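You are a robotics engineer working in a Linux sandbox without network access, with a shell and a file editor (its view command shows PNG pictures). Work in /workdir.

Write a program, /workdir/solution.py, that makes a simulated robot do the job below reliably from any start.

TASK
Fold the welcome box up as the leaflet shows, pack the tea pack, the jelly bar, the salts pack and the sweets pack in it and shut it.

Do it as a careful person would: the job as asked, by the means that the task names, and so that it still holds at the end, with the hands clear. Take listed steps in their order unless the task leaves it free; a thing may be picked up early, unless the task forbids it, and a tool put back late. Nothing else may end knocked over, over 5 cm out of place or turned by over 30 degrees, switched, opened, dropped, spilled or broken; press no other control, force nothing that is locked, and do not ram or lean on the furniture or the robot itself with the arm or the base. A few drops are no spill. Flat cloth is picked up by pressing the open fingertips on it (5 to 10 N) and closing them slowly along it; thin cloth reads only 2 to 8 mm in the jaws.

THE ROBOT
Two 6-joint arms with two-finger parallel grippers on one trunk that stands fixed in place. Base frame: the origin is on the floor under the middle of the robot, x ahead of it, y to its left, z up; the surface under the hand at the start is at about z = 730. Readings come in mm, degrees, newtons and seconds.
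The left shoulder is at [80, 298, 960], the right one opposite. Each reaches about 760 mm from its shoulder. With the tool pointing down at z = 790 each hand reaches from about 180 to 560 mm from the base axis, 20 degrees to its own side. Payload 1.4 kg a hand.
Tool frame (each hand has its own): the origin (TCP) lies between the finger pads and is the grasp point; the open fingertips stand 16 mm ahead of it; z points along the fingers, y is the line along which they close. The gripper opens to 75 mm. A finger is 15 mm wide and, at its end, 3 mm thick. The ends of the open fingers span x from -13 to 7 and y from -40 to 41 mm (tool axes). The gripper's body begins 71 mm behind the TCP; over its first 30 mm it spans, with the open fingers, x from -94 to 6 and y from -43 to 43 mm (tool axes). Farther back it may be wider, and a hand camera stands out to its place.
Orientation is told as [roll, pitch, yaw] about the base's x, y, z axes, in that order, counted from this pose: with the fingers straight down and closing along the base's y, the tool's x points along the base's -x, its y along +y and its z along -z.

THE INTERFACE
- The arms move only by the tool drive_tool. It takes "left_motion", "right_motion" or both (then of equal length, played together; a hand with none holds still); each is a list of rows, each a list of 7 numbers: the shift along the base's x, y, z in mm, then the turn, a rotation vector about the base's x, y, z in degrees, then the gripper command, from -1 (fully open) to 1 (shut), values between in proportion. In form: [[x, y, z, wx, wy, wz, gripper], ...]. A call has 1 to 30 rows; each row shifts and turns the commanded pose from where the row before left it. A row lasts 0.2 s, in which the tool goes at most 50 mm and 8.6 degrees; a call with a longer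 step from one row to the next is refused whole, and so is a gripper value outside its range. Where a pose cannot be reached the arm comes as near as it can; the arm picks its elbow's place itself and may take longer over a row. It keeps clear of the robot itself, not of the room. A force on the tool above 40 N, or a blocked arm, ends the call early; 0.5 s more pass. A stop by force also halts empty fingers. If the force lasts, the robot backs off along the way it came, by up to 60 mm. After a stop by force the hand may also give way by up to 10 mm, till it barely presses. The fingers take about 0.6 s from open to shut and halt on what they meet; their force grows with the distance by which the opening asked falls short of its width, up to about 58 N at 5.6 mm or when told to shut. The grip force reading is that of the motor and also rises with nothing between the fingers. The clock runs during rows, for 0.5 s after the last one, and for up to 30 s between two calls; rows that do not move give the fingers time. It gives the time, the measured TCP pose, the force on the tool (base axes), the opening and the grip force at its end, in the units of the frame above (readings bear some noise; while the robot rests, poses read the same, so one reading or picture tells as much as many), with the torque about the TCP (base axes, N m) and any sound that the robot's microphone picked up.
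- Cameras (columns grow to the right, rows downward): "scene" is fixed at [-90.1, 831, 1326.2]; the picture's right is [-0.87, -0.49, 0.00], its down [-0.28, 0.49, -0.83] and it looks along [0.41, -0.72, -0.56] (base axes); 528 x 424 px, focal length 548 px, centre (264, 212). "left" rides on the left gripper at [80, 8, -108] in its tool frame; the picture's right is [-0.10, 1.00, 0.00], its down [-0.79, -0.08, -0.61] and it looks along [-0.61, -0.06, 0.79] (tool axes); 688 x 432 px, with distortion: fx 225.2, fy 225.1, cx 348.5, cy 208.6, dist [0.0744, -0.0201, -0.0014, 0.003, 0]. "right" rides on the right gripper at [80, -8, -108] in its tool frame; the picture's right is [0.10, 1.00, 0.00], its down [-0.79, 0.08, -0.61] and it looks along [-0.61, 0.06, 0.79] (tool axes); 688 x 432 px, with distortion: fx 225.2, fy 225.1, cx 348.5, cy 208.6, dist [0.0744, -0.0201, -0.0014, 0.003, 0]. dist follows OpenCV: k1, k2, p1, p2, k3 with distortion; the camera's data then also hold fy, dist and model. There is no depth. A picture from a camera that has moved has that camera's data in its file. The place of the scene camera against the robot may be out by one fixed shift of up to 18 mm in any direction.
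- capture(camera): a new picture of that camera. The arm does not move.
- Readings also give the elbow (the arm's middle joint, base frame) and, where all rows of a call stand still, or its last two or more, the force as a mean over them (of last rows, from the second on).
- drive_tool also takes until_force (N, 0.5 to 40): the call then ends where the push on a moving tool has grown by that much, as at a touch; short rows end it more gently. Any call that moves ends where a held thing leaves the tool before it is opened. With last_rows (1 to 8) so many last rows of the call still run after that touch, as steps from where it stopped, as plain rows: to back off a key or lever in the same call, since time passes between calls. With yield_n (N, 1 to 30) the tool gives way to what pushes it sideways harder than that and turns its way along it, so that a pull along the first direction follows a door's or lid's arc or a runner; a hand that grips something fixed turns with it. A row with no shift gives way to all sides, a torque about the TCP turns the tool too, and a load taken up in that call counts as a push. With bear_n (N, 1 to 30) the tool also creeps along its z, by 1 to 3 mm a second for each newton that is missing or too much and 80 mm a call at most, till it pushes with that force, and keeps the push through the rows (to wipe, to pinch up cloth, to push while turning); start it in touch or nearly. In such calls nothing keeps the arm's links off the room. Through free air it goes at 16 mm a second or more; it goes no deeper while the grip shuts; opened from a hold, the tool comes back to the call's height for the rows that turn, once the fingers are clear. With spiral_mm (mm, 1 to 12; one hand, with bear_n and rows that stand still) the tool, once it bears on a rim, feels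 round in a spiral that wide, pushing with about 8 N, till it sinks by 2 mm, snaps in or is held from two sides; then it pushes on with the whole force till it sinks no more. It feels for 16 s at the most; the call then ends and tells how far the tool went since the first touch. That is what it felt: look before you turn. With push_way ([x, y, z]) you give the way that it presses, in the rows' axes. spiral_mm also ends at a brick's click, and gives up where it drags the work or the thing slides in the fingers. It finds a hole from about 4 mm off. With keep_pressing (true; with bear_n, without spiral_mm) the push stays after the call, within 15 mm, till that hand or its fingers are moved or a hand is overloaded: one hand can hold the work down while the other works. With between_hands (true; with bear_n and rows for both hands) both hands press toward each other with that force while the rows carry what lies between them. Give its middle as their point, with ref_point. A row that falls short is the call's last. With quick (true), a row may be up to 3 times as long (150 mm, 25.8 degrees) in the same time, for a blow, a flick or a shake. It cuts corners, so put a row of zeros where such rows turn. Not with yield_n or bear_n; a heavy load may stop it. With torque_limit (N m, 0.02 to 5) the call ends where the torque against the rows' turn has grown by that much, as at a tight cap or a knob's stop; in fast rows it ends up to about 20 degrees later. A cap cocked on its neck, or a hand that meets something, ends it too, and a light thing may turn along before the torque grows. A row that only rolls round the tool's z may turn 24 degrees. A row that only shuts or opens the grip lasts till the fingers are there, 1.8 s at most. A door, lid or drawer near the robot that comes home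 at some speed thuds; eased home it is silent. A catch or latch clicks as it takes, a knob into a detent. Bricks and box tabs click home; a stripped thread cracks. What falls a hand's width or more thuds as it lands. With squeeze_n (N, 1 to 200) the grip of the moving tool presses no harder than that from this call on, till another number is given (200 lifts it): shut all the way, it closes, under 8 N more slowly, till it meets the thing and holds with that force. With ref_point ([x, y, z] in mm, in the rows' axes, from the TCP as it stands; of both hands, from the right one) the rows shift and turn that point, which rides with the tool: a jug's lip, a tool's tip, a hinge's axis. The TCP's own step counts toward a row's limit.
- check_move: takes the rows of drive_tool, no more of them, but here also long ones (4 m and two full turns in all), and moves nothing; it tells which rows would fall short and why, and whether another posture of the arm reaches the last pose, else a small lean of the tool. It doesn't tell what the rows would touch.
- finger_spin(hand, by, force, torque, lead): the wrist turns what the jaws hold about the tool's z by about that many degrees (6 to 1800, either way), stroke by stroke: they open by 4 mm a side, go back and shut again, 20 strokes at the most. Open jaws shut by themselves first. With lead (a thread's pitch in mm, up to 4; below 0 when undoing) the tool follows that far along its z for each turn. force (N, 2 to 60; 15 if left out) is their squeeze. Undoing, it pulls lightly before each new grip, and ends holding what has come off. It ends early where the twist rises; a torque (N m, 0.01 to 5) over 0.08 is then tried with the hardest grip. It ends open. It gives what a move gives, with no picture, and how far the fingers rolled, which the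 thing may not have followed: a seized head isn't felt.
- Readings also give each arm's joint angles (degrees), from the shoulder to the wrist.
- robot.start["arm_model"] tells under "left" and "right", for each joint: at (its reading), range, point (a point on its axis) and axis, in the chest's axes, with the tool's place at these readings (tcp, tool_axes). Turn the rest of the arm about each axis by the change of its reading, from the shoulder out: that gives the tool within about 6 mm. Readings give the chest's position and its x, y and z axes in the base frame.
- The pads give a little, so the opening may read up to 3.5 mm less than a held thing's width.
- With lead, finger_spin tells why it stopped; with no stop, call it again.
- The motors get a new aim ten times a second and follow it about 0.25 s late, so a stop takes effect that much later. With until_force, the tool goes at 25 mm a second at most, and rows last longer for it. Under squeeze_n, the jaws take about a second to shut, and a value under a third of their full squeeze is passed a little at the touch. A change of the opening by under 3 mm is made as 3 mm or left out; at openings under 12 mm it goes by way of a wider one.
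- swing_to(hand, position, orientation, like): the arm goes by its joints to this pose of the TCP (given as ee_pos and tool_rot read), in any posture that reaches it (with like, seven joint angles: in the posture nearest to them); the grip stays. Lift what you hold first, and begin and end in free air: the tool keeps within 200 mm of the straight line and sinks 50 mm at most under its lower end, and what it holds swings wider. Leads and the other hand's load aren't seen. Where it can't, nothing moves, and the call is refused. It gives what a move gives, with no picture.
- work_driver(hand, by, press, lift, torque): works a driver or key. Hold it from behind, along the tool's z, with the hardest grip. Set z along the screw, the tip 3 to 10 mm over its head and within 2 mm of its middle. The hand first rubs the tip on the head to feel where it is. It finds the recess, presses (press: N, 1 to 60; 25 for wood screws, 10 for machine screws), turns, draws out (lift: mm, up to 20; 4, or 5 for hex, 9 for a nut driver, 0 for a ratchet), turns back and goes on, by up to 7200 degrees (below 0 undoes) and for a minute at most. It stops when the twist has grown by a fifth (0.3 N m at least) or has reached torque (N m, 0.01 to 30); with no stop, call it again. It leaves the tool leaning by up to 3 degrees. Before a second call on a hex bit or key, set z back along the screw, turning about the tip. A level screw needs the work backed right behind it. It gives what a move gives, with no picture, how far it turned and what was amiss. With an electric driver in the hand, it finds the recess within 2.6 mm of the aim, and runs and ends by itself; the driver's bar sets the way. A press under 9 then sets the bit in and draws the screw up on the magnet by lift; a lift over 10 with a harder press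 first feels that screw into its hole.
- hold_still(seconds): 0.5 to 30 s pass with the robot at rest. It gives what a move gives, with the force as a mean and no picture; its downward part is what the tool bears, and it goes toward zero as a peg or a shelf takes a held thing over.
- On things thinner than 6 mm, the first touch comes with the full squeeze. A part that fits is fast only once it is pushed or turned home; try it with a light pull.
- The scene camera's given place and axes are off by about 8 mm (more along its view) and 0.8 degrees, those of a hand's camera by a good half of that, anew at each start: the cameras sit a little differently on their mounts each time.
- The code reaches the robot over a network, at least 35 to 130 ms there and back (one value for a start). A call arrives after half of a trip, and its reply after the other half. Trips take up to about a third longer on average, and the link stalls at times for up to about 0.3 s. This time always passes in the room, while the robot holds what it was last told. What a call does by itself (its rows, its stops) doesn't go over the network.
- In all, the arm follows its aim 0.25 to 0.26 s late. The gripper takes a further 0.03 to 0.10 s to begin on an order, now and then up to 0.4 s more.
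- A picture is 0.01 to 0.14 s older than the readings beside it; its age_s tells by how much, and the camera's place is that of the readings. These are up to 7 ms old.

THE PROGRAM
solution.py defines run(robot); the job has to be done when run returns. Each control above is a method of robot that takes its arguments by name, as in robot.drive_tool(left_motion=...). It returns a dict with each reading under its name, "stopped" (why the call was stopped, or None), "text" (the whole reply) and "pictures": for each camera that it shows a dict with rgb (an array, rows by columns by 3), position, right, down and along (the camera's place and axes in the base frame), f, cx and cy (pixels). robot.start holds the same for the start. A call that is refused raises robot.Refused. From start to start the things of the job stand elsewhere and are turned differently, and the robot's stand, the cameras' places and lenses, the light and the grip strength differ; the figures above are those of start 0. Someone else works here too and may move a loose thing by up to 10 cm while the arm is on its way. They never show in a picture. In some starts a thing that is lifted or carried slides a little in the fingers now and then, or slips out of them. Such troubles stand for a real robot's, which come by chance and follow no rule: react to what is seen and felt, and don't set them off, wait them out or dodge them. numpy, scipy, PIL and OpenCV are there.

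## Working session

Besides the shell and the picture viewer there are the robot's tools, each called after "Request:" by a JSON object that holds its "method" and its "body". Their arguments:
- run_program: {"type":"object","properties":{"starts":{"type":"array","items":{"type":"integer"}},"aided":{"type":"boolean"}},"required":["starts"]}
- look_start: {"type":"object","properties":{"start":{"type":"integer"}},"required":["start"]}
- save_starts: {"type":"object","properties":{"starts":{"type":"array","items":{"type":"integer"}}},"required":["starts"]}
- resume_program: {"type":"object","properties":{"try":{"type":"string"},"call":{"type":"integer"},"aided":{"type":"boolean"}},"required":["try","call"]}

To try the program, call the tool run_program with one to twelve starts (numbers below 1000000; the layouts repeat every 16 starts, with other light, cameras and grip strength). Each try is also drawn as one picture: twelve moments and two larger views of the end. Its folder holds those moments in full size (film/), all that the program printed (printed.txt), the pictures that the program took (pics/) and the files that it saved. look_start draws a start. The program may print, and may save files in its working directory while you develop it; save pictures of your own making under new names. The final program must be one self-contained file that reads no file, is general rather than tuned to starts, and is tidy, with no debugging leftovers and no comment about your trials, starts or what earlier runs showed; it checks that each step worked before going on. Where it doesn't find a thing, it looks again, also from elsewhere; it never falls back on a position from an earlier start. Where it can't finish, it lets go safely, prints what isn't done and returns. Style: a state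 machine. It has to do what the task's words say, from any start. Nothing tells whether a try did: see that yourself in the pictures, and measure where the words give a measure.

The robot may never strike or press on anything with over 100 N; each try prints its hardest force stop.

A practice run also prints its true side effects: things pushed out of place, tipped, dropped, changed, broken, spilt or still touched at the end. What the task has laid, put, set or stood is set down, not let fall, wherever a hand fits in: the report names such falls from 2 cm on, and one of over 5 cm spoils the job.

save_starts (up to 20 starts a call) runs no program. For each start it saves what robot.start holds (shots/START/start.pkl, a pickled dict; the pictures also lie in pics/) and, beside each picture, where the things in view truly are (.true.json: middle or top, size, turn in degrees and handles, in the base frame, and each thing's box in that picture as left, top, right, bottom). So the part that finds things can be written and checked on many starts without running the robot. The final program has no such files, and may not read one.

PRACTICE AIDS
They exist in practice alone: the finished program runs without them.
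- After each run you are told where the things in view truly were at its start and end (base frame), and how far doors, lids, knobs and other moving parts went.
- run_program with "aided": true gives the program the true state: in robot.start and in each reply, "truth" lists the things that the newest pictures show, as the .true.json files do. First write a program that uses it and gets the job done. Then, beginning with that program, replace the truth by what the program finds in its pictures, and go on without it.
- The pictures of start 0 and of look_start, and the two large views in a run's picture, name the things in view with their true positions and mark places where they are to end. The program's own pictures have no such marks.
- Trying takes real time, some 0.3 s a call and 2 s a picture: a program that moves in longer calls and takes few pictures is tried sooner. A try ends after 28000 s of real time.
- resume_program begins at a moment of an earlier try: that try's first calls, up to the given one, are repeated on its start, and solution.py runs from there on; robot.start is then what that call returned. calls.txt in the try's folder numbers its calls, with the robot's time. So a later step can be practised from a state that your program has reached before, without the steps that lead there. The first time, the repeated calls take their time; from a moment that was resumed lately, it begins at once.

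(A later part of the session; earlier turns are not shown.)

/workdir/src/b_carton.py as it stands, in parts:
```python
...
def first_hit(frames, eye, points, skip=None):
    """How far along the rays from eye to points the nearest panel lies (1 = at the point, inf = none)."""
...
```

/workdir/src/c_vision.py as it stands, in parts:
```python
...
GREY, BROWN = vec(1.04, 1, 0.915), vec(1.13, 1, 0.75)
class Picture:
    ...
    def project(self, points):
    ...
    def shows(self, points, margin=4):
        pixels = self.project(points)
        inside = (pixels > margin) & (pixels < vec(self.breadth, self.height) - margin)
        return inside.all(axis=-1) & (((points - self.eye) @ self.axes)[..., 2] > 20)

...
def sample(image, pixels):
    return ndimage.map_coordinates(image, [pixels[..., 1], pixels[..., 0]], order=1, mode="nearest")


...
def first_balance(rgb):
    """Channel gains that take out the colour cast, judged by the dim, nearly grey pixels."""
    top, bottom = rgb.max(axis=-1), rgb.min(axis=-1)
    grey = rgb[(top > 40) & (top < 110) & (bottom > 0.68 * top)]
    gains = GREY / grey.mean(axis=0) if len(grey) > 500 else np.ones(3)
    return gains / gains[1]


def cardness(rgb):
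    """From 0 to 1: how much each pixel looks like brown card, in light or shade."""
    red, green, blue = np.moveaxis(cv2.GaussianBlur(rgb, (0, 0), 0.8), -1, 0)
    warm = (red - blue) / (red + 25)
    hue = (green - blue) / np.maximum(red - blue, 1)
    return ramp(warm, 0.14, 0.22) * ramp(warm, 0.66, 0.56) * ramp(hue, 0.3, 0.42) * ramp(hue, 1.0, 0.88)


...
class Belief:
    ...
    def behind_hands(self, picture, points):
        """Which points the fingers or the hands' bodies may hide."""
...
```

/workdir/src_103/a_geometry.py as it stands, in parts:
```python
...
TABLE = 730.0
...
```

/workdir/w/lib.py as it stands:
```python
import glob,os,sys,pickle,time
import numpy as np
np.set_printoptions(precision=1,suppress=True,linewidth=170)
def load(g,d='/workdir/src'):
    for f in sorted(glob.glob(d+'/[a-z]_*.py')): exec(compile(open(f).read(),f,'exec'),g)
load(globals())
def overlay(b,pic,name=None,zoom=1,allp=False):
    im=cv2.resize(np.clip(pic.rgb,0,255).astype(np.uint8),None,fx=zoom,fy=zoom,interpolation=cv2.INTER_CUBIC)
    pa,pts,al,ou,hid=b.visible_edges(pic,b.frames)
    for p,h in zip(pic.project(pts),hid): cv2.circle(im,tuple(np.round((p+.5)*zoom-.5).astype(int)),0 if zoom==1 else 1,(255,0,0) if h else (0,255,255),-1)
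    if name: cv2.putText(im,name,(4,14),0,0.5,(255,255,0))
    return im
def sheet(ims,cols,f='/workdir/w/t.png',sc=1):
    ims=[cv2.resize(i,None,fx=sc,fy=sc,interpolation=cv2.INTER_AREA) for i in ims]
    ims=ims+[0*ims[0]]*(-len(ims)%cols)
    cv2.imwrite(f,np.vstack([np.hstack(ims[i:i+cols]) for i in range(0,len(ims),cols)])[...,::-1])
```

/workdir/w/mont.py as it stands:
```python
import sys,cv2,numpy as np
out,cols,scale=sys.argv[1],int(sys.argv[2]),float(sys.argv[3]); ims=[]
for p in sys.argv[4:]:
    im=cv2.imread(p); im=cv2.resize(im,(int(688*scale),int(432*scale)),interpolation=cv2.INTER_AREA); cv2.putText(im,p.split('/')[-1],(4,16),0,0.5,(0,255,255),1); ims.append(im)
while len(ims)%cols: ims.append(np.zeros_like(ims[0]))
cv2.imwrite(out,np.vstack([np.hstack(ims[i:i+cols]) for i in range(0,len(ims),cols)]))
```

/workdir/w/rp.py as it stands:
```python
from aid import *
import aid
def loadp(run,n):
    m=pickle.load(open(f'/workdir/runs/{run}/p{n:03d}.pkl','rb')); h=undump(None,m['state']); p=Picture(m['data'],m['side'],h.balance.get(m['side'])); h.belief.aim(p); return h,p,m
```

View /tmp/m.png

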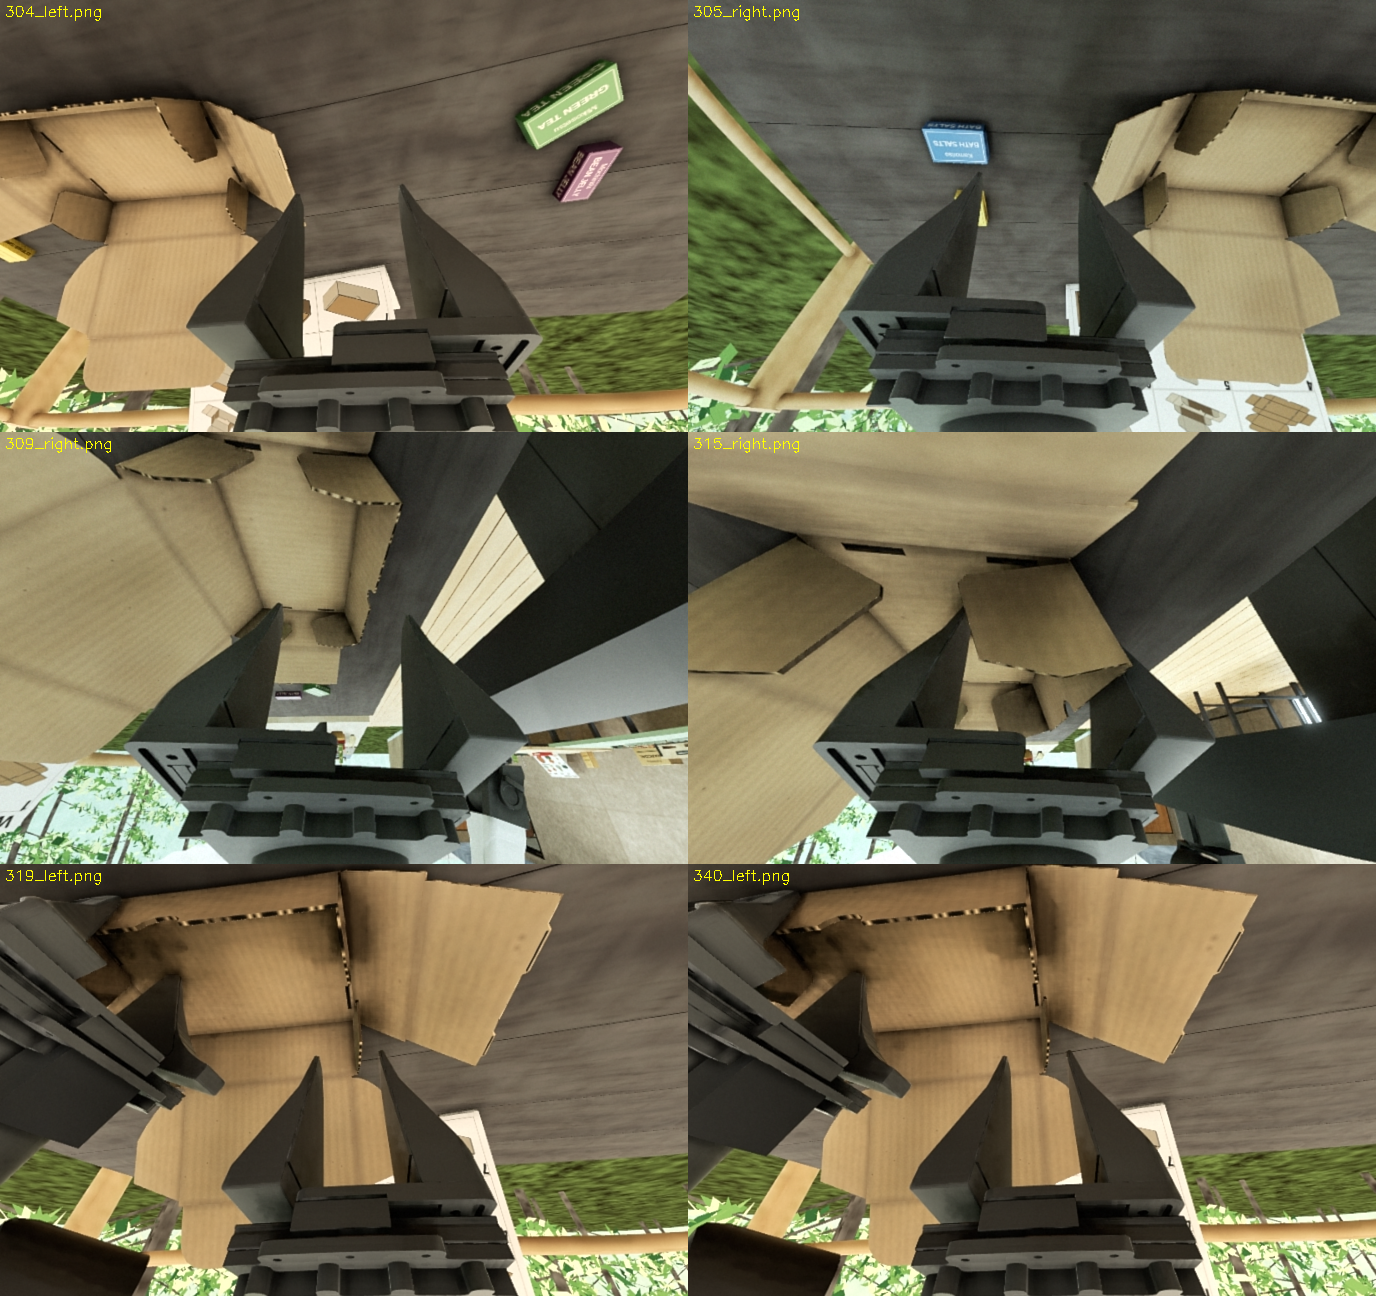

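```bash
cd /workdir && cat runs/103_start118/pics/319_left.json | head -c 600; cat > /tmp/c.py <<'EOF'
import sys; sys.path.insert(0,'/workdir/w')
from lib import *
P='/workdir/runs/103_start118/pics/'
def rd(n): return cv2.imread(P+n+'.png')[...,::-1].astype(np.float32)
im=rd('002_left'); print('first',first_balance(im))
c=cardness(im*first_balance(im).astype(np.float32))>.9
med=np.median(im[c],axis=0); g=BROWN/med; g/=g[1]; print(med,g)
out=[]
for n in ('002_left','006_left','304_left','319_left','284_left','238_left'):
    im=rd(n); rgb=im*g.astype(np.float32); out.append(np.hstack([np.clip(rgb,0,255),np.repeat(cardness(rgb)[...,None]*255,3,2)]))
cv2.imwrite('/tmp/m.png',cv2.resize(np.hstack([np.vstack(out[:3]),np.vstack(out[3:])]),None,fx=.5,fy=.5,interpolation=cv2.INTER_AREA)[...,::-1].astype(np.uint8))
EOF
python /tmp/c.py
```

```text
{"position": [292.5, 102.7, 930.5], "right": [0.2375, 0.9707, 0.037], "down": [0.6029, -0.1772, 0.7779], "along": [0.7616, -0.1624, -0.6274], "f": 225.2, "cx": 348.5, "cy": 208.6, "fy": 225.1, "dist": [0.0744, -0.0201, -0.0014, 0.003, 0], "model": "radial", "age_s": 0.027}first [0.9 1.  1.1]
[232. 200. 146.] [1. 1. 1.]
```

View /tmp/m.png

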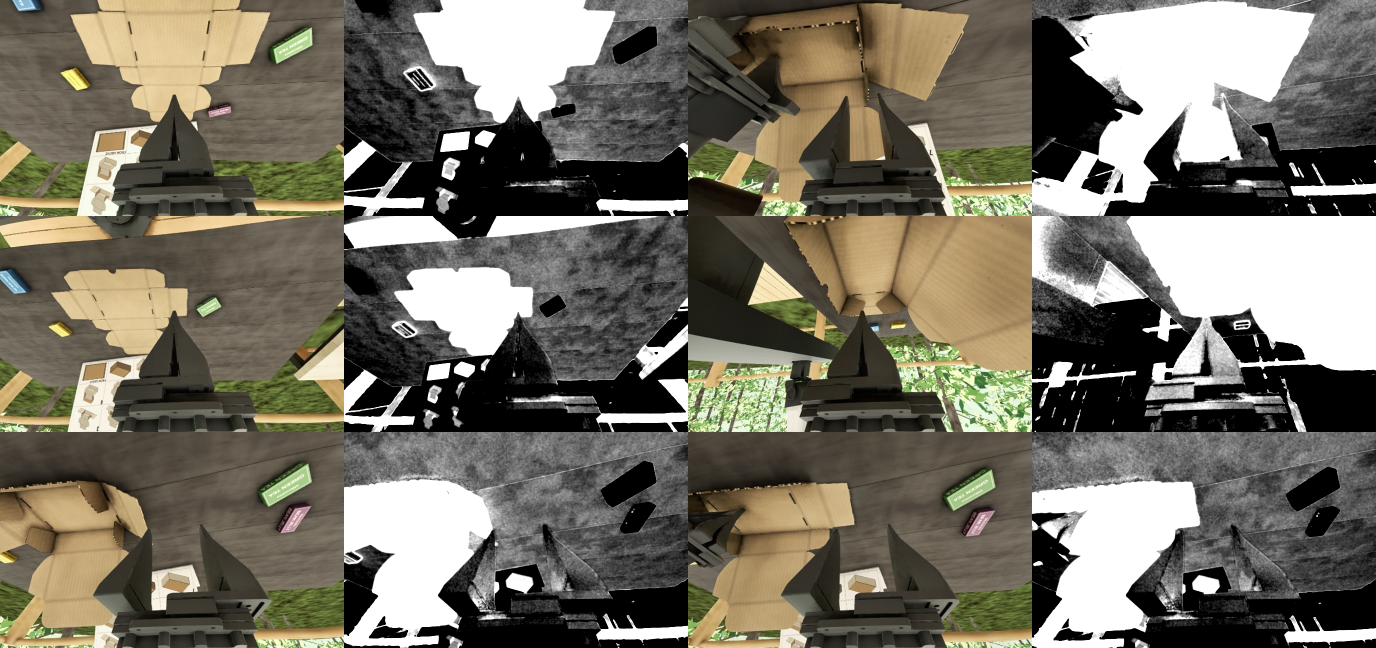

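```bash
cd /workdir && ls -d runs/* | awk -F_ '{print $1}' | uniq -c | tail -16 | tr '\n' ' '; cat w/lib.py | head -40; cat > w/col.py <<'EOF'
from rp import *
import os
def warm(c): return (c[...,0]-c[...,2])/(c[...,0]+25)
rows=[]
seen=set()
for d in sorted(glob.glob('/workdir/runs/09[0-9]_*'))[::-1]:
    run=os.path.basename(d); st=run.split('start')[-1]
    fs=sorted(glob.glob(d+'/p[0-9]*.pkl'))
    if len(fs)<60 or st in seen: continue
    seen.add(st); res={1:[],-1:[]}
    for f in fs[6:70:3]:
        try: h,p,m=loadp(run,int(os.path.basename(f)[1:-4]))
        except Exception as e: continue
        b=h.belief
        if p.side not in h.balance: continue
        pts=np.array([(x,y,TABLE) for x in range(280,560,15) for y in range(-330,331,15)],float)
        pts=pts[p.shows(pts)]; pts=pts[~b.behind_hands(p,pts)]
        if len(pts)<50: continue
        free=~np.isfinite(first_hit(b.frames,p.eye,pts,np.full(len(pts),-1)))
        px=p.project(pts); rgb=cv2.GaussianBlur(p.rgb,(0,0),.8); c=np.stack([sample(rgb[...,k],px) for k in range(3)],1)
        if free.sum()<40 or (~free).sum()<40: continue
        res[p.side].append((np.median(warm(c[free])),np.percentile(warm(c[free]),80),np.percentile(warm(c[~free]),15),np.median(warm(c[~free])),np.median(c[free][:,1]),np.median(c[~free][:,1])))
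    print(st,*(f"| {np.round(h.balance[s],2).tolist()} T {np.median(np.array(res[s])[:,0]):.2f} {np.median(np.array(res[s])[:,1]):.2f} C {np.median(np.array(res[s])[:,2]):.2f} {np.median(np.array(res[s])[:,3]):.2f} g {np.median(np.array(res[s])[:,4]):.0f} {np.median(np.array(res[s])[:,5]):.0f}" for s in res if res[s]))
EOF
cd w && timeout 550 python col.py
```

```text
      1 runs/088       6 runs/089      12 runs/090       1 runs/091       1 runs/092      12 runs/093       1 runs/094      12 runs/095       1 runs/096       1 runs/097       1 runs/098      12 runs/099       1 runs/100       1 runs/101       1 runs/102      12 runs/103 import glob,os,sys,pickle,time
import numpy as np
np.set_printoptions(precision=1,suppress=True,linewidth=170)
def load(g,d='/workdir/src'):
    for f in sorted(glob.glob(d+'/[a-z]_*.py')): exec(compile(open(f).read(),f,'exec'),g)
load(globals())
def overlay(b,pic,name=None,zoom=1,allp=False):
    im=cv2.resize(np.clip(pic.rgb,0,255).astype(np.uint8),None,fx=zoom,fy=zoom,interpolation=cv2.INTER_CUBIC)
    pa,pts,al,ou,hid=b.visible_edges(pic,b.frames)
    for p,h in zip(pic.project(pts),hid): cv2.circle(im,tuple(np.round((p+.5)*zoom-.5).astype(int)),0 if zoom==1 else 1,(255,0,0) if h else (0,255,255),-1)
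    if name: cv2.putText(im,name,(4,14),0,0.5,(255,255,0))
    return im
def sheet(ims,cols,f='/workdir/w/t.png',sc=1):
    ims=[cv2.resize(i,None,fx=sc,fy=sc,interpolation=cv2.INTER_AREA) for i in ims]
    ims=ims+[0*ims[0]]*(-len(ims)%cols)
    cv2.imwrite(f,np.vstack([np.hstack(ims[i:i+cols]) for i in range(0,len(ims),cols)])[...,::-1])
77 | [1.0, 1.0, 1.0] T 0.07 0.08 C 0.30 0.32 g 52 90 | [0.97, 1.0, 0.99] T 0.08 0.09 C 0.30 0.33 g 74 120
60 | [1.02, 1.0, 0.97] T 0.10 0.12 C 0.31 0.33 g 67 118 | [0.99, 1.0, 1.05] T 0.09 0.11 C 0.30 0.32 g 58 101
57 | [0.99, 1.0, 0.98] T 0.10 0.11 C 0.32 0.33 g 78 166 | [1.0, 1.0, 0.99] T 0.09 0.11 C 0.29 0.32 g 62 134
56 | [1.02, 1.0, 0.99] T 0.10 0.12 C 0.31 0.33 g 58 90 | [0.99, 1.0, 1.03] T 0.10 0.13 C 0.30 0.32 g 63 129
54 | [0.98, 1.0, 1.03] T 0.08 0.10 C 0.29 0.31 g 64 113 | [0.98, 1.0, 1.02] T 0.08 0.10 C 0.28 0.30 g 54 105
53 | [0.99, 1.0, 0.96] T 0.07 0.08 C 0.28 0.30 g 48 99 | [0.96, 1.0, 1.06] T 0.08 0.10 C 0.29 0.31 g 59 114
50 | [1.02, 1.0, 0.94] T 0.12 0.13 C 0.33 0.35 g 81 132 | [1.06, 1.0, 0.94] T 0.11 0.12 C 0.30 0.34 g 66 118
48 | [0.98, 1.0, 0.99] T 0.08 0.09 C 0.30 0.32 g 61 125 | [1.03, 1.0, 1.02] T 0.07 0.09 C 0.29 0.32 g 58 99
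47 | [1.0, 1.0, 0.98] T 0.08 0.11 C 0.25 0.27 g 71 151 | [1.01, 1.0, 1.0] T 0.07 0.08 C 0.24 0.26 g 91 188
46 | [0.99, 1.0, 1.04] T 0.10 0.11 C 0.30 0.33 g 65 131 | [1.01, 1.0, 1.05] T 0.09 0.12 C 0.30 0.33 g 65 125
36 | [0.93, 1.0, 1.08] T 0.11 0.14 C 0.27 0.30 g 58 106 | [0.97, 1.0, 1.07] T 0.08 0.11 C 0.27 0.30 g 58 98
33 | [0.99, 1.0, 0.99] T 0.09 0.10 C 0.30 0.32 g 61 114 | [0.98, 1.0, 1.02] T 0.08 0.10 C 0.28 0.32 g 61 112
43 | [0.99, 1.0, 1.02] T 0.14 0.15 C 0.29 0.32 g 66 129 | [1.06, 1.0, 0.98] T 0.14 0.16 C 0.32 0.36 g 79 130
42 | [0.98, 1.0, 1.02] T 0.10 0.11 C 0.30 0.33 g 59 127 | [0.99, 1.0, 1.01] T 0.10 0.11 C 0.31 0.34 g 61 107
41 | [0.99, 1.0, 0.99] T 0.11 0.12 C 0.30 0.32 g 68 153 | [1.02, 1.0, 0.98] T 0.10 0.11 C 0.31 0.33 g 68 118
39 | [1.04, 1.0, 0.97] T 0.11 0.13 C 0.31 0.33 g 70 150 | [1.02, 1.0, 0.99] T 0.10 0.12 C 0.29 0.31 g 66 147
35 | [0.98, 1.0, 1.0] T 0.12 0.14 C 0.29 0.32 g 70 139 | [1.0, 1.0, 0.99] T 0.12 0.13 C 0.30 0.33 g 80 136
34 | [0.99, 1.0, 1.03] T 0.09 0.10 C 0.30 0.33 g 61 101 | [0.98, 1.0, 1.06] T 0.10 0.11 C 0.30 0.33 g 66 114
32 | [0.95, 1.0, 0.97] T 0.09 0.11 C 0.31 0.33 g 64 98 | [1.15, 1.0, 0.93] T 0.07 0.08 C 0.30 0.32 g 61 107
8 | [0.96, 1.0, 1.02] T 0.11 0.25 C 0.31 0.34 g 57 97 | [1.0, 1.0, 1.03] T 0.12 0.17 C 0.32 0.34 g 69 124
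6 | [1.0, 1.0, 1.0] T 0.10 0.12 C 0.30 0.32 g 69 107 | [1.02, 1.0, 1.0] T 0.09 0.11 C 0.29 0.31 g 69 127
5 | [1.04, 1.0, 0.97] T 0.12 0.13 C 0.31 0.34 g 69 122 | [1.02, 1.0, 0.98] T 0.11 0.13 C 0.29 0.34 g 83 126
4 | [0.99, 1.0, 1.02] T 0.08 0.10 C 0.30 0.31 g 73 144 | [0.99, 1.0, 1.03] T 0.07 0.08 C 0.29 0.31 g 69 122
2 | [1.04, 1.0, 0.98] T 0.14 0.17 C 0.28 0.31 g 67 133 | [1.04, 1.0, 0.97] T 0.14 0.16 C 0.31 0.34 g 86 137
19 | [1.02, 1.0, 0.94] T 0.13 0.14 C 0.30 0.33 g 67 127 | [1.02, 1.0, 0.93] T 0.12 0.14 C 0.30 0.34 g 72 113
14 | [1.0, 1.0, 0.96] T 0.13 0.14 C 0.29 0.32 g 75 148 | [1.09, 1.0, 0.92] T 0.13 0.15 C 0.32 0.36 g 72 124
13 | [1.01, 1.0, 1.0] T 0.07 0.08 C 0.30 0.32 g 62 105 | [1.0, 1.0, 1.0] T 0.06 0.07 C 0.29 0.31 g 56 97
12 | [1.04, 1.0, 0.96] T 0.09 0.10 C 0.31 0.33 g 67 121 | [0.97, 1.0, 0.99] T 0.10 0.11 C 0.31 0.33 g 62 110
0 | [0.98, 1.0, 0.98] T 0.09 0.11 C 0.30 0.32 g 62 134 | [0.97, 1.0, 1.03] T 0.10 0.12 C 0.28 0.32 g 67 129
7 | [1.07, 1.0, 0.99] T 0.10 0.11 C 0.31 0.33 g 63 124 | [1.02, 1.0, 1.0] T 0.09 0.11 C 0.30 0.32 g 62 126
11 | [0.99, 1.0, 1.02] T 0.07 0.08 C 0.28 0.31 g 63 130 | [0.96, 1.0, 1.02] T 0.07 0.09 C 0.30 0.32 g 54 90
```

View /workdir/runs/103_start120/film.png

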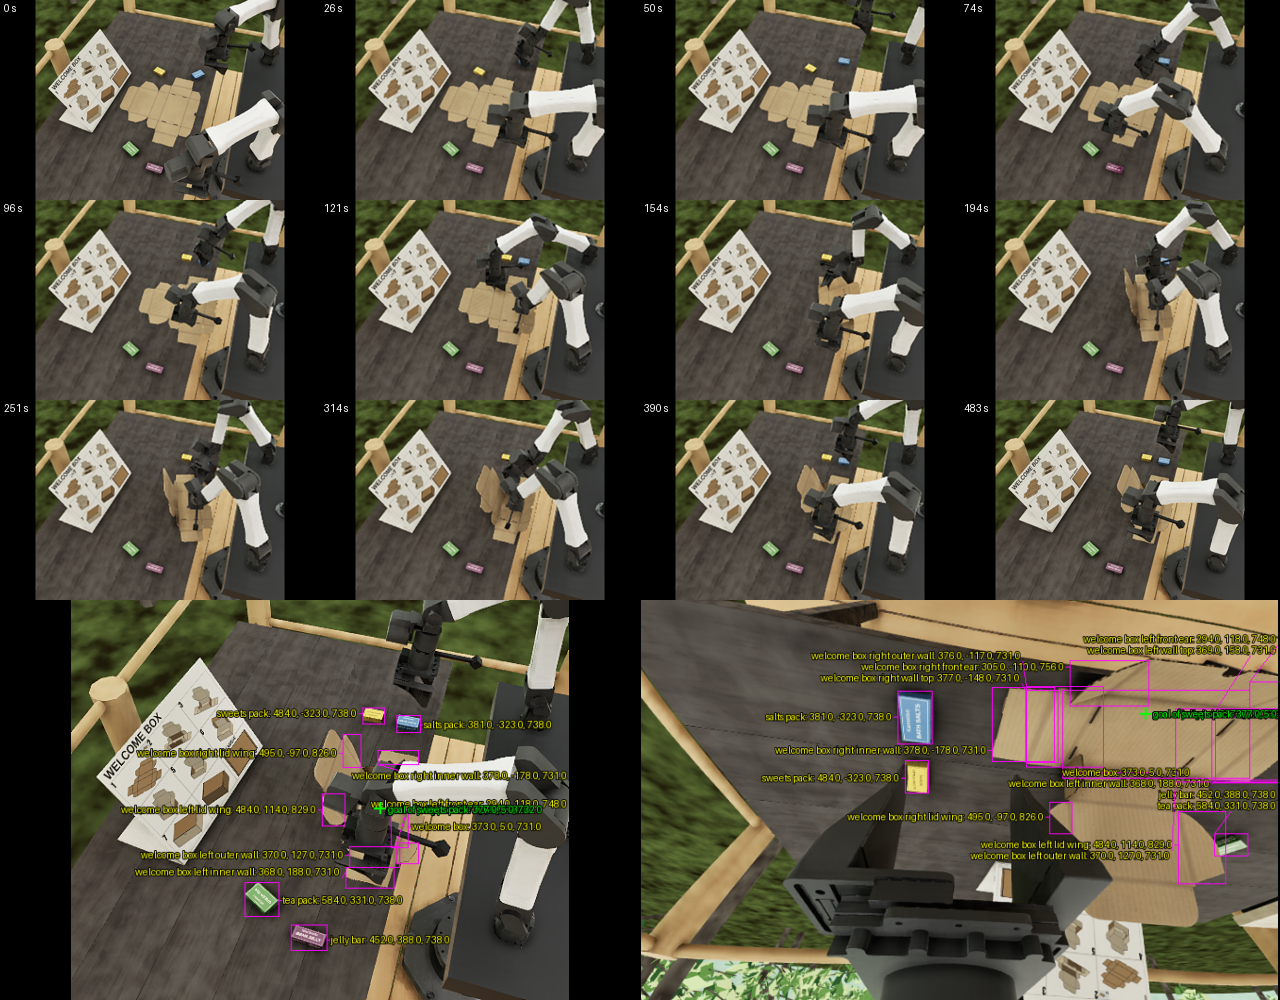

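```bash
cd /workdir && cat src/g_walls.py; echo; tail -75 runs/103_start121/calls.txt | awk '{printf "%s:%s:%s ",$1,$2,substr($4,1,5)}'; echo; sed -n 150,291p runs/103_start120/calls.txt | awk '{printf "%s:%s:%s ",$1,$2,substr($4,1,5)}'; echo; ls runs/103_start120/pics/*.png | xargs -n1 basename | tail -40| tr '\n' ' '; ls runs/103_start121/pics/*.png | xargs -n1 basename | tail -30| tr '\n' ' '
```

```text
# ----------------------------------------------------------------------------- front wall, back wall and ears

WALL_NAME = {FRONT: "front", BACK: "back"}
EAR_NAME = {FRONT: "front ear", BACK: "back ear"}


def at_edge(hands, side, edge, width, inward, z, pitch, lean, push=0, press=0, yaw=0, anchor=TIP):
    """The outer finger at the edge of a flat panel, pushing inward and pressing down."""
    point = vec(edge[0] + TIP[0] - anchor[0], edge[1] - inward, z)
    return hands.at(side, point, attitude(yaw, pitch, 0, lean), width, 1, (0, -push, -press), anchor)


def pry_up(hands, side, edge, width, push):
    """Lift a cut edge off the table with the heel of a finger, then slip the finger's tip under it.

    The edge slides off the heel if it is lifted far, so heights count from where the table is felt; that is returned.
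    """
    def heel(inward, z, pitch=-6, push=0, press=0, yaw=-10):
        return at_edge(hands, side, edge, width, inward, floor + z, pitch, 5, push, press, yaw, HEEL)

    floor = 0
    hands.move({side: heel(-40, 95, 5)})
    for touch in (3, 7, 7):
        hands.move({side: heel(-10, 30)})
        hands.look(side)
        hands.move({side: [heel(-10, 0), heel(-9, 0, press=touch)]}, speed=TOUCH_SPEED)
        floor = np.clip(hands.point(side)[2] + 1, -10, 4)
        hands.move({side: heel(1, 0, -6, push, 2)}, speed=60, rest=1)
        hands.press_on(side, -Y, 0.5)
        floor = np.clip(hands.point(side)[2] + 1, -10, 4)
        hands.move({side: heel(1, 0, -6, push, 0.5)})
        hands.move({side: [heel(0, 2, -6, push), heel(0, 6, 10, push), heel(0, 7.5, 25, push)]}, speed=60)
        if hands.point(side)[1] > edge[1] - 18:
            tip = at_edge(hands, side, edge, width, 0, floor, 25, 8, push, 1.5, 4)
            hands.move({side: [heel(0, 7.5, 25, push, yaw=4), tip]}, speed=60)
        if hands.point(side)[1] > edge[1] - 20:
            return floor
        hands.move({side: hands.here(side).shifted(25 * Z)})
    raise Interrupted("the finger doesn't catch the edge")


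def wall_axes(end, angle):
    """Directions up a wall and away from its inner face."""
    return vec(end * cosd(angle), 0, sind(angle)), vec(-end * sind(angle), 0, cosd(angle))


def on_ear(hands, side, end, wall, ear, slant, width=0, sense=1, back=0, press=0, lift=0, finger=0, spot=(30, 17)):
    """The fingers on either face of an ear, slanting from its tip toward its wall's top."""
    up, inward = wall_axes(end, wall)
    along = Y * cosd(ear) + inward * sind(ear)
    z, x = -(cosd(slant) * along + sind(slant) * up), sense * (sind(slant) * along - cosd(slant) * up)
    point = vec(BASE_X * end, 90.5, CARD / 2) + spot[0] * up + spot[1] * along - back * z
    return hands.at(side, point, np.array([x, np.cross(z, x), z]).T, width, finger, lift * inward - press * Z, MID)


def lift_by_ear(hands, side, end, slant):
    """Pinch the ear of a flat wall and lift that wall to 42 degrees, while the other hand holds the base."""
    hold_down(hands, -side, *(((-30, 35), 15, -4, 10, 1.4) if end == BACK else ((-25, 35), 17, 0, 10)))
    edge, first_slant = (67 if end == BACK else -91, 140.5), 0 if end == BACK else 25
    floor = min(pry_up(hands, side, edge, 60, 5), 0)
    keys = (3, 1, 15, 30, 3, 0.5), (15, 3, 5 + first_slant / 3, 57, 2), (27, 4, first_slant, 57, 1)
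    hands.move({side: [at_edge(hands, side, edge, 60, inward, floor + z, *more) for inward, z, *more in keys]},
               speed=70)

    def pose(wall, width, **more):
        return on_ear(hands, side, end, wall, 33, np.interp(wall, (0, 42), (first_slant, slant)), width, end, **more)

    hands.move({side: [pose(0, width, finger=end) for width in (45, 30, 15, 4)]}, speed=25, rest=1)
    hands.move({side: [pose(wall, 4, lift=0.5 + wall / 13) for wall in (10, 20, 30, 42)]}, speed=60, rest=2)
    hands.move({side: [pose(42, 0, lift=3.5), pose(42, 0)]}, speed=60)
    let_go(hands, -side)
    hands.move({-side: parked(hands, -side).shifted(-side * 45 * Y)})


def pinch_ear(hands, side, end, wall, ear):
    """Pinch the ear of a wall that is part way up."""
    hands.move({side: on_ear(hands, side, end, wall, ear, 44, 50, back=70)})
    hands.look(side)
    hands.move({side: on_ear(hands, side, end, wall, ear, 44, 50)}, speed=80)
    hands.move({side: [on_ear(hands, side, end, wall, ear, 44, width) for width in (30, 15, 0)]}, rest=1)


def bend_over(hands, side, end, wall, ear, bend_place, rest_place):
    """Bend a wall by its pinched ear as far as it goes, so that it springs back to about upright."""
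    def pose(wall, ear=-3, **more):
        return on_ear(hands, side, end, wall, ear, 44, **more)

    for share in carry(hands, bend_place, 3):
        hands.move({side: pose(wall + (100 - wall) * share, np.interp(share, (0, 0.7), (ear, -4)), press=1.5 * share)},
                   speed=80, spin=30)
    hands.move({side: [pose(angle, press=np.interp(angle, (90, 150), (1, 3))) for angle in (113, 126, 139, 152)]},
               speed=80, spin=30)
    hands.wait(4 if end == BACK else 20)
    hands.move({side: [pose(angle) for angle in (135, 117, 100)]}, spin=35)
    hands.move({side: [pose(100 - 18 * share) for share in carry(hands, rest_place, 2)]}, speed=80, spin=30)
    hands.move({side: [pose(82, width=30), pose(82, width=30, back=60)]})
    hands.belief.expect(WALL_NAME[end], 80, 7)


def tip_up_front(hands, side):
    """Bend the flat front wall far enough for its ear to be pinched the other way round."""
    def pose(wall, **more):
        return on_ear(hands, side, FRONT, wall, 33, 37, sense=FRONT, **more)

    lift_by_ear(hands, side, FRONT, 37)
    hands.move({side: [pose(42 + 44 * share, press=1.5 * share) for share in carry(hands, vec(385, 0, 0), 3)]},
               speed=70, spin=30)
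    hands.wait(3)
    hands.move({side: [pose(86 - 38 * share) for share in carry(hands, vec(408, 0, 0), 3)]}, spin=30)
    hands.move({side: [pose(48, width=30), pose(48, width=30, back=50)]})
    hands.belief.expect("front", 50, 7)
    hands.belief.expect(("front ear", side), 15, 7)


def fold_ear(hands, side, end, top=146):
    """Sweep an ear inward with the shut fingers, well past square."""
    up, inward = wall_axes(end, hands.belief.angle(WALL_NAME[end]))

    def pose(ear, push=0, above=0, radius=38):
        along, ahead = Y * cosd(ear) + inward * sind(ear), inward * cosd(ear) - Y * sind(ear)
        point = vec(BASE_X * end, 90.5, CARD / 2 + above) + 27 * up + radius * along
        if end == BACK:
            frame = attitude(0, np.interp(ear, (0, 90), (28, 34)), 0, np.interp(ear, (20, 140), (46, 18)))
            return hands.at(side, point - (3 + 4 * abs(cosd(ear))) * ahead, frame, 0, 0, push * ahead, MID)
        frame = attitude(-90, np.interp(ear, (45, 100), (45, 40)), np.interp(ear, (0, 140), (-10, 14)))
        return hands.at(side, point - 4 * ahead, frame, 0, 0, push * ahead, HEEL)

    hands.move({side: pose(-15, 0, 45, 95)})
    hands.move({side: [pose(-20, 0, 8, 70), pose(-25, 0, 4)]}, speed=80)
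    hands.move({side: [pose(ear, 0.3 + ear / 75) for ear in np.linspace(0, top, 9)]}, speed=70)
    hands.press_on(side, inward * cosd(top) - Y * sind(top))
    hands.wait(6)
    away = pose(66, 0, 35, 55).shifted(35 * side * turn(hands.belief.place[3] * Z)[:, 1])
    hands.move({side: [pose(ear) for ear in (119, 93, 66)] + [away]}, speed=100)
    hands.belief.expect((EAR_NAME[end], side), 81, 7)

572:854.0:captu 573:854.0:captu 574:859.3:drive 575:862.3:drive 576:863.6:drive 577:864.4:swing 578:865.3:drive 579:866.2:drive 580:867.6:drive 581:868.3:swing 582:869.3:drive 583:870.0:drive 584:871.4:drive 585:872.1:swing 586:873.1:drive 587:874.4:drive 588:877.2:drive 589:877.2:captu 590:877.3:captu 591:882.4:drive 592:885.3:drive 593:886.6:drive 594:887.4:swing 595:888.3:drive 596:889.3:drive 597:890.6:drive 598:891.4:swing 599:892.3:drive 600:893.1:drive 601:894.5:drive 602:895.2:swing 603:896.2:drive 604:897.5:drive 605:900.3:drive 606:900.4:captu 607:900.4:captu 608:906.0:drive 609:908.9:drive 610:910.3:drive 611:911.0:swing 612:912.0:drive 613:913.0:drive 614:914.3:drive 615:915.0:swing 616:916.0:drive 617:916.8:drive 618:918.1:drive 619:918.9:swing 620:919.8:drive 621:921.1:drive 622:923.9:drive 623:923.9:captu 624:924.0:captu 625:929.8:drive 626:932.8:drive 627:934.2:drive 628:934.9:swing 629:935.9:drive 630:936.8:drive 631:938.2:drive 632:938.9:swing 633:939.9:drive 634:940.6:drive 635:942.0:drive 636:942.8:swing 637:943.8:drive 638:945.1:drive 639:947.9:drive 640:947.9:captu 641:947.9:captu 642:953.8:drive 643:954.8:drive 644:956.1:drive 645:957.1:drive 646:958.4:drive 
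150:201.1:drive 151:203.3:drive 152:205.2:drive 153:206.0:swing 154:207.0:drive 155:209.2:drive 156:210.3:drive 157:212.1:drive 158:215.1:drive 159:215.2:captu 160:215.4:captu 161:225.2:drive 162:226.0:swing 163:229.7:drive 164:229.8:captu 165:231.3:drive 166:232.8:drive 167:234.2:drive 168:235.6:drive 169:236.9:drive 170:237.0:captu 171:238.7:drive 172:240.2:drive 173:241.0:drive 174:242.6:drive 175:243.8:drive 176:246.3:drive 177:251.3:drive 178:253.2:drive 179:254.8:drive 180:257.7:drive 181:259.0:drive 182:261.4:drive 183:265.0:drive 184:266.1:drive 185:268.5:drive 186:272.1:hold_ 187:274.5:drive 188:276.2:drive 189:278.2:drive 190:278.3:captu 191:278.4:captu 192:282.9:drive 193:283.8:swing 194:284.6:swing 195:284.7:check 196:284.8:check 197:286.2:drive 198:286.4:captu 199:286.6:captu 200:287.9:drive 201:290.1:drive 202:291.9:drive 203:292.0:check 204:292.1:check 205:293.1:drive 206:295.0:drive 207:296.2:drive 208:296.3:captu 209:296.4:captu 210:298.1:drive 211:301.7:drive 212:301.9:captu 213:303.4:drive 214:304.8:drive 215:306.0:drive 216:306.1:captu 217:308.5:drive 218:310.3:drive 219:314.4:drive 220:321.0:hold_ 221:323.4:drive 222:326.4:drive 223:328.2:drive 224:331.5:drive 225:338.1:hold_ 226:340.1:drive 227:343.4:drive 228:345.6:drive 229:349.3:drive 230:350.2:drive 231:350.3:captu 232:350.4:captu 233:355.8:drive 234:359.4:drive 235:359.5:captu 236:361.0:drive 237:362.5:drive 238:363.7:drive 239:363.8:captu 240:367.1:drive 241:369.0:drive 242:372.2:drive 243:378.8:hold_ 244:380.9:drive 245:383.9:drive 246:386.1:drive 247:389.8:drive 248:390.6:drive 249:390.7:captu 250:390.8:captu 251:396.1:drive 252:399.7:drive 253:399.9:captu 254:401.4:drive 255:402.8:drive 256:404.0:drive 257:404.1:captu 258:407.4:drive 259:409.3:drive 260:412.5:drive 261:419.1:hold_ 262:421.1:drive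 263:424.2:drive 264:426.4:drive 265:430.0:drive 266:430.9:drive 267:431.0:captu 268:431.1:captu 269:436.6:drive 270:440.3:drive 271:440.4:captu 272:441.9:drive 273:443.4:drive 274:444.6:drive 275:444.7:captu 276:448.0:drive 277:449.9:drive 278:453.1:drive 279:459.7:hold_ 280:461.8:drive 281:464.8:drive 282:467.0:drive 283:470.6:drive 284:471.5:drive 285:471.6:captu 286:471.7:captu 287:477.5:drive 288:478.6:drive 289:480.0:drive 290:481.0:drive 291:482.4:drive 
100_left.png 101_right.png 103_left.png 104_right.png 108_left.png 115_right.png 143_left.png 144_right.png 150_left.png 151_right.png 161_left.png 162_right.png 166_left.png 173_right.png 188_left.png 189_right.png 194_left.png 200_right.png 223_left.png 224_right.png 232_left.png 233_right.png 242_left.png 243_right.png 247_left.png 251_right.png 269_left.png 270_right.png 273_left.png 277_right.png 289_left.png 290_right.png 293_left.png 297_right.png 308_left.png 309_right.png 313_left.png 317_right.png 328_left.png 329_right.png 517_left.png 521_right.png 528_right.png 535_right.png 539_right.png 545_right.png 552_right.png 556_left.png 557_right.png 567_left.png 568_right.png 571_left.png 572_right.png 579_left.png 580_right.png 584_right.png 591_left.png 592_right.png 609_left.png 610_right.png 626_left.png 627_right.png 644_left.png 645_right.png 661_left.png 662_right.png 679_left.png 680_right.png 696_left.png 697_right.png 
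```

View /workdir/runs/103_start121/film.png

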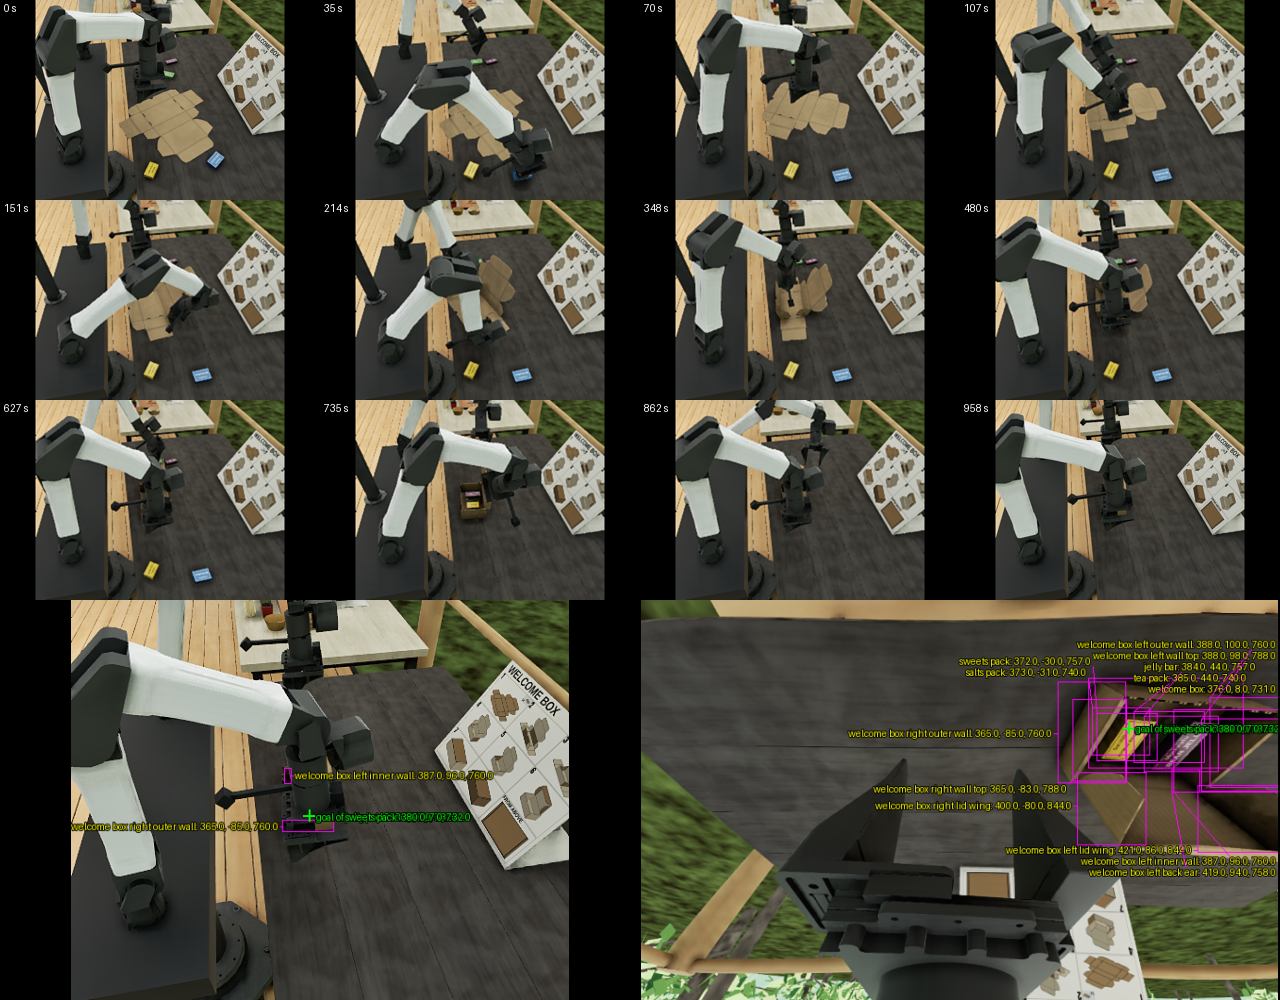

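Request:
{"method": "save_starts", "body": {"starts": [121,120,118]}}

```text
shots/121: start.pkl, pics/000_scene.true.json, pics/000_right.true.json, pics/000_left.true.json
shots/120: start.pkl, pics/000_scene.true.json, pics/000_right.true.json, pics/000_left.true.json
shots/118: start.pkl, pics/000_scene.true.json, pics/000_right.true.json, pics/000_left.true.json
```

```bash
cd /workdir && sed -n 28,125p src/a_geometry.py; cat w/dry.py | head -50; P=runs/103_start120/pics; python w/mont.py /tmp/m.png 2 1 $P/188_left.png $P/189_right.png $P/223_left.png $P/224_right.png $P/242_left.png $P/243_right.png
```

```text
# ----------------------------------------------------------------------------- geometry

def vec(*values):
    return np.array(values, float)


def sind(angle):
    return np.sin(np.radians(angle))


def cosd(angle):
    return np.cos(np.radians(angle))


def wrap(angle, period=360.0):
    return (angle + period / 2) % period - period / 2


def turn(vector):
    """Rotation matrix of a rotation vector in degrees."""
    return cv2.Rodrigues(np.radians(np.asarray(vector, float)))[0]


def turn_vector(matrix):
    return Rotation.from_matrix(matrix).as_rotvec(degrees=True)


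def attitude(yaw=0.0, pitch=0.0, ahead=0.0, out=0.0):
    """Axes of the left tool: pitched toward its camera, turned by yaw, then leaning to +x and +y."""
    return turn((-out, ahead, 0)) @ turn(yaw * Z) @ turn(-pitch * Y) @ TOOL_DOWN


# ----------------------------------------------------------------------------- arm

JOINTS = [0, 1, 3, 4, 5, 6]
STRAIGHTEST = 36    # with the elbow straighter than this, its reading can't be trusted
OPEN = 75.0
TIP, MID, HEEL = vec(6.5, 0, 14.5), vec(-1, 0, 14.5), vec(-8.5, 0, 14.5)    # across the end of a finger
PAD, SEEN_TIP, CAMERA = vec(-1, 0, 11), vec(7, 0, 12.5), vec(80, 0, -108)
STIFFNESS = np.radians(vec(80, 80, 80, 10, 10, 10)) * 1000


class Arm:
    """Kinematics of one arm, its latest readings and what it was last told."""

    def __init__(self, side, start):
        self.side, self.name = side, NAME[side]
        model, chest = start["arm_model"][self.name], np.array(start["chest position"])
        self.zero = np.array(model["at"])[JOINTS]
        self.limits = np.array(model["range"], float)[JOINTS]
        self.limits[2, 0] = STRAIGHTEST
        self.points = np.array(model["point"])[JOINTS] + chest
        axes = np.array(model["axis"])[JOINTS]
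        self.axes = axes / np.linalg.norm(axes, axis=1)[:, None]
        self.home = np.array(model["tcp"]) + chest
        self.home_axes = Rotation.from_matrix(np.array(model["tool_axes"]).T).as_matrix()
        self.read(start)
        self.told, self.told_width, self.told_known = self.pose, self.width, True

    def read(self, reply):
        self.joints = np.array(reply[self.name + "_joint angles"])[JOINTS]
        angles = Rotation.from_euler("xyz", reply[self.name + "_tool_rot"], degrees=True)
        self.pose = np.array(reply[self.name + "_ee_pos"]), angles.as_matrix() @ TOOL_DOWN
        self.force = np.array(reply[self.name + "_contact_force"])
        self.width = reply[self.name + "_gripper_width"]

    def chain(self, joints):
        """TCP, tool axes, and the axis and a point of each joint."""
        frame, shift, axes, points = np.eye(3), np.zeros(3), [], []
        for axis, point, angle in zip(self.axes, self.points, joints - self.zero):
            axes.append(frame @ axis)
            points.append(frame @ point + shift)
            frame = frame @ turn(axis * angle)
            shift = points[-1] - frame @ point
        return frame @ self.home + shift, frame @ self.home_axes, np.array(axes), np.array(points)

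    def solve(self, tcp, frame, joints):
        """Joint angles for a pose, from a nearby guess, and how far they miss it."""
        weight = vec(1, 1, 1, 3, 3, 3)
        for _ in range(40):
            at, at_frame, axes, points = self.chain(joints)
            miss = np.r_[tcp - at, turn_vector(frame @ at_frame.T)] * weight
            if np.abs(miss).max() < 0.1:
                break
            jac = np.vstack([np.radians(np.cross(axes, at - points)).T, axes.T]) * weight[:, None]
            step = np.linalg.solve(jac.T @ jac + 0.05 * np.eye(6), jac.T @ miss)
            joints = np.clip(joints + step * min(1, 20 / np.abs(step).max()), *self.limits.T)
        return joints, np.linalg.norm(miss)

    def sag_levers(self, joints):
        """Level distance (in units of 100 mm) of the hand's weight from each joint's axis."""
        tcp, frame, axes, points = self.chain(joints)
        return np.sum(np.cross(tcp + frame @ vec(-35, 0, -110) - points, -Z) * axes, axis=1) / 100
"""offline stand-in: kinematics, flat rendering, clearance"""
import sys; sys.path.insert(0,'/workdir/w')
import aid,json
from aid import *
from scipy.spatial import ConvexHull
from matplotlib_free import inside
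def parts(w):
    P={}
    for s in(1,-1):
        P[f'tip{s}']=[(x,s*(w/2+t),z) for xs,T,z in(((6.5,-8.5),3,14.5),((6.5,-18),7,-.5)) for x in xs for t in(0,T)]
        P[f'fin{s}']=[(x,s*(w/2+t),z) for xs,T,z in(((6.5,-18),7,-.5),((6.5,-55),22,-60),((6.5,-55),22,-71)) for x in xs for t in(0,T)]
        P[f'web{s}']=[(x,s*(w/2+t),z) for x,z in((-38,-30),(-94,-66),(-94,-71),(-38,-71)) for t in(0,8)]
    P['stalk']=[(x+a,b,z+a) for x,z in((-14,-140),(75,-125)) for a in(-5,5) for b in(-6,6)]+[(-14,0,-130)]
    P['body']=[(x,y,z) for x in(6,-94) for y in(-43,43) for z in(-71,-101)]
    P['cam']=[(80+x,y,-108+z) for x in(-15,15) for y in(-24,24) for z in(-15,15)]
    P['wrist']=[(-44+32*cosd(a),32*sind(a),z) for a in range(0,360,45) for z in(-101,-210)]
    return {k:np.array(v,float) for k,v in P.items()}
GRID={}
for n,(_,_,_,o) in PANELS.items():
    o=np.array(o,float); g=np.mgrid[o[:,0].min():o[:,0].max():4,o[:,1].min():o[:,1].max():4].reshape(2,-1).T
    e=np.vstack([np.linspace(a,b,int(np.linalg.norm(b-a)/2)+2) for a,b in zip(o,np.roll(o,-1,0))])
    g=np.vstack([g[inside(o,g)],e]); GRID[n]=np.c_[g,np.zeros(len(g))]
_eq={}
def eqs(w):
    w=round(w)
    if w not in _eq: _eq[w]={k:(ConvexHull(v).equations,v) for k,v in parts(w).items()}
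    return _eq[w]
IGN=set(); TOL=[2]; QUIET=[0]; WORST=[]
def clash(H,tcp,fr,w):
    out={}; F=H.F
    for k,(E,v) in eqs(w).items():
        z=(tcp+v@fr.T)[:,2].min()-730
        if z<(-2 if k[:3]=="tip" else TOL[0]+4): out[k[:3]+'/table']=z
        for n,g in GRID.items():
            if n in IGN and k[:3] in('tip','fin','web'): continue
            if k[:3]=='tip' and abs(F[n][0][2,2])>.99 and (g[0]@F[n][0].T+F[n][1])[2]<736: continue
            p=(g@F[n][0].T+F[n][1]-tcp)@fr
            p=p[(np.abs(p-v.mean(0))<np.ptp(v,axis=0)/2+8).all(1)]
            if len(p):
                d=(p@E[:,:3].T+E[:,3]).max(1).min()
                if d<TOL[0]: kk=k[:3]+'/'+(cname(n) if n!='base' else 'base'); out[kk]=min(d,out.get(kk,99))
    return out
def axis(tcp,fr): return tcp+np.array([(-44,0,z) for z in(-85,-130,-170,-210)])@fr.T
def segs(H,s,j,g):
    a=H.arms[s]; _,_,ax,pv=a.chain(j); j=j+np.cross(ax,g.point-pv)@g.push/STIFFNESS
    tcp,fr,ax,pv=a.chain(j); wc=pv[5]+ax[5]*((pv[4]-pv[5])@ax[5]); d=ax[4]*np.sign(ax[4]@(wc-pv[2])); L=lambda a,b: np.linspace(a,b,8)
    return dict(motor=L(wc,wc+60*d),axis=L(wc,tcp+fr@vec(-44,0,-86)),body=L(tcp+fr@vec(-94,0,-86),tcp+fr@vec(6,0,-86)),fore=L(pv[2],pv[3]),cam=L(tcp+fr@vec(0,0,-130),tcp+fr@vec(80,0,-108)))

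class Fake:
    class Refused(Exception): pass
```

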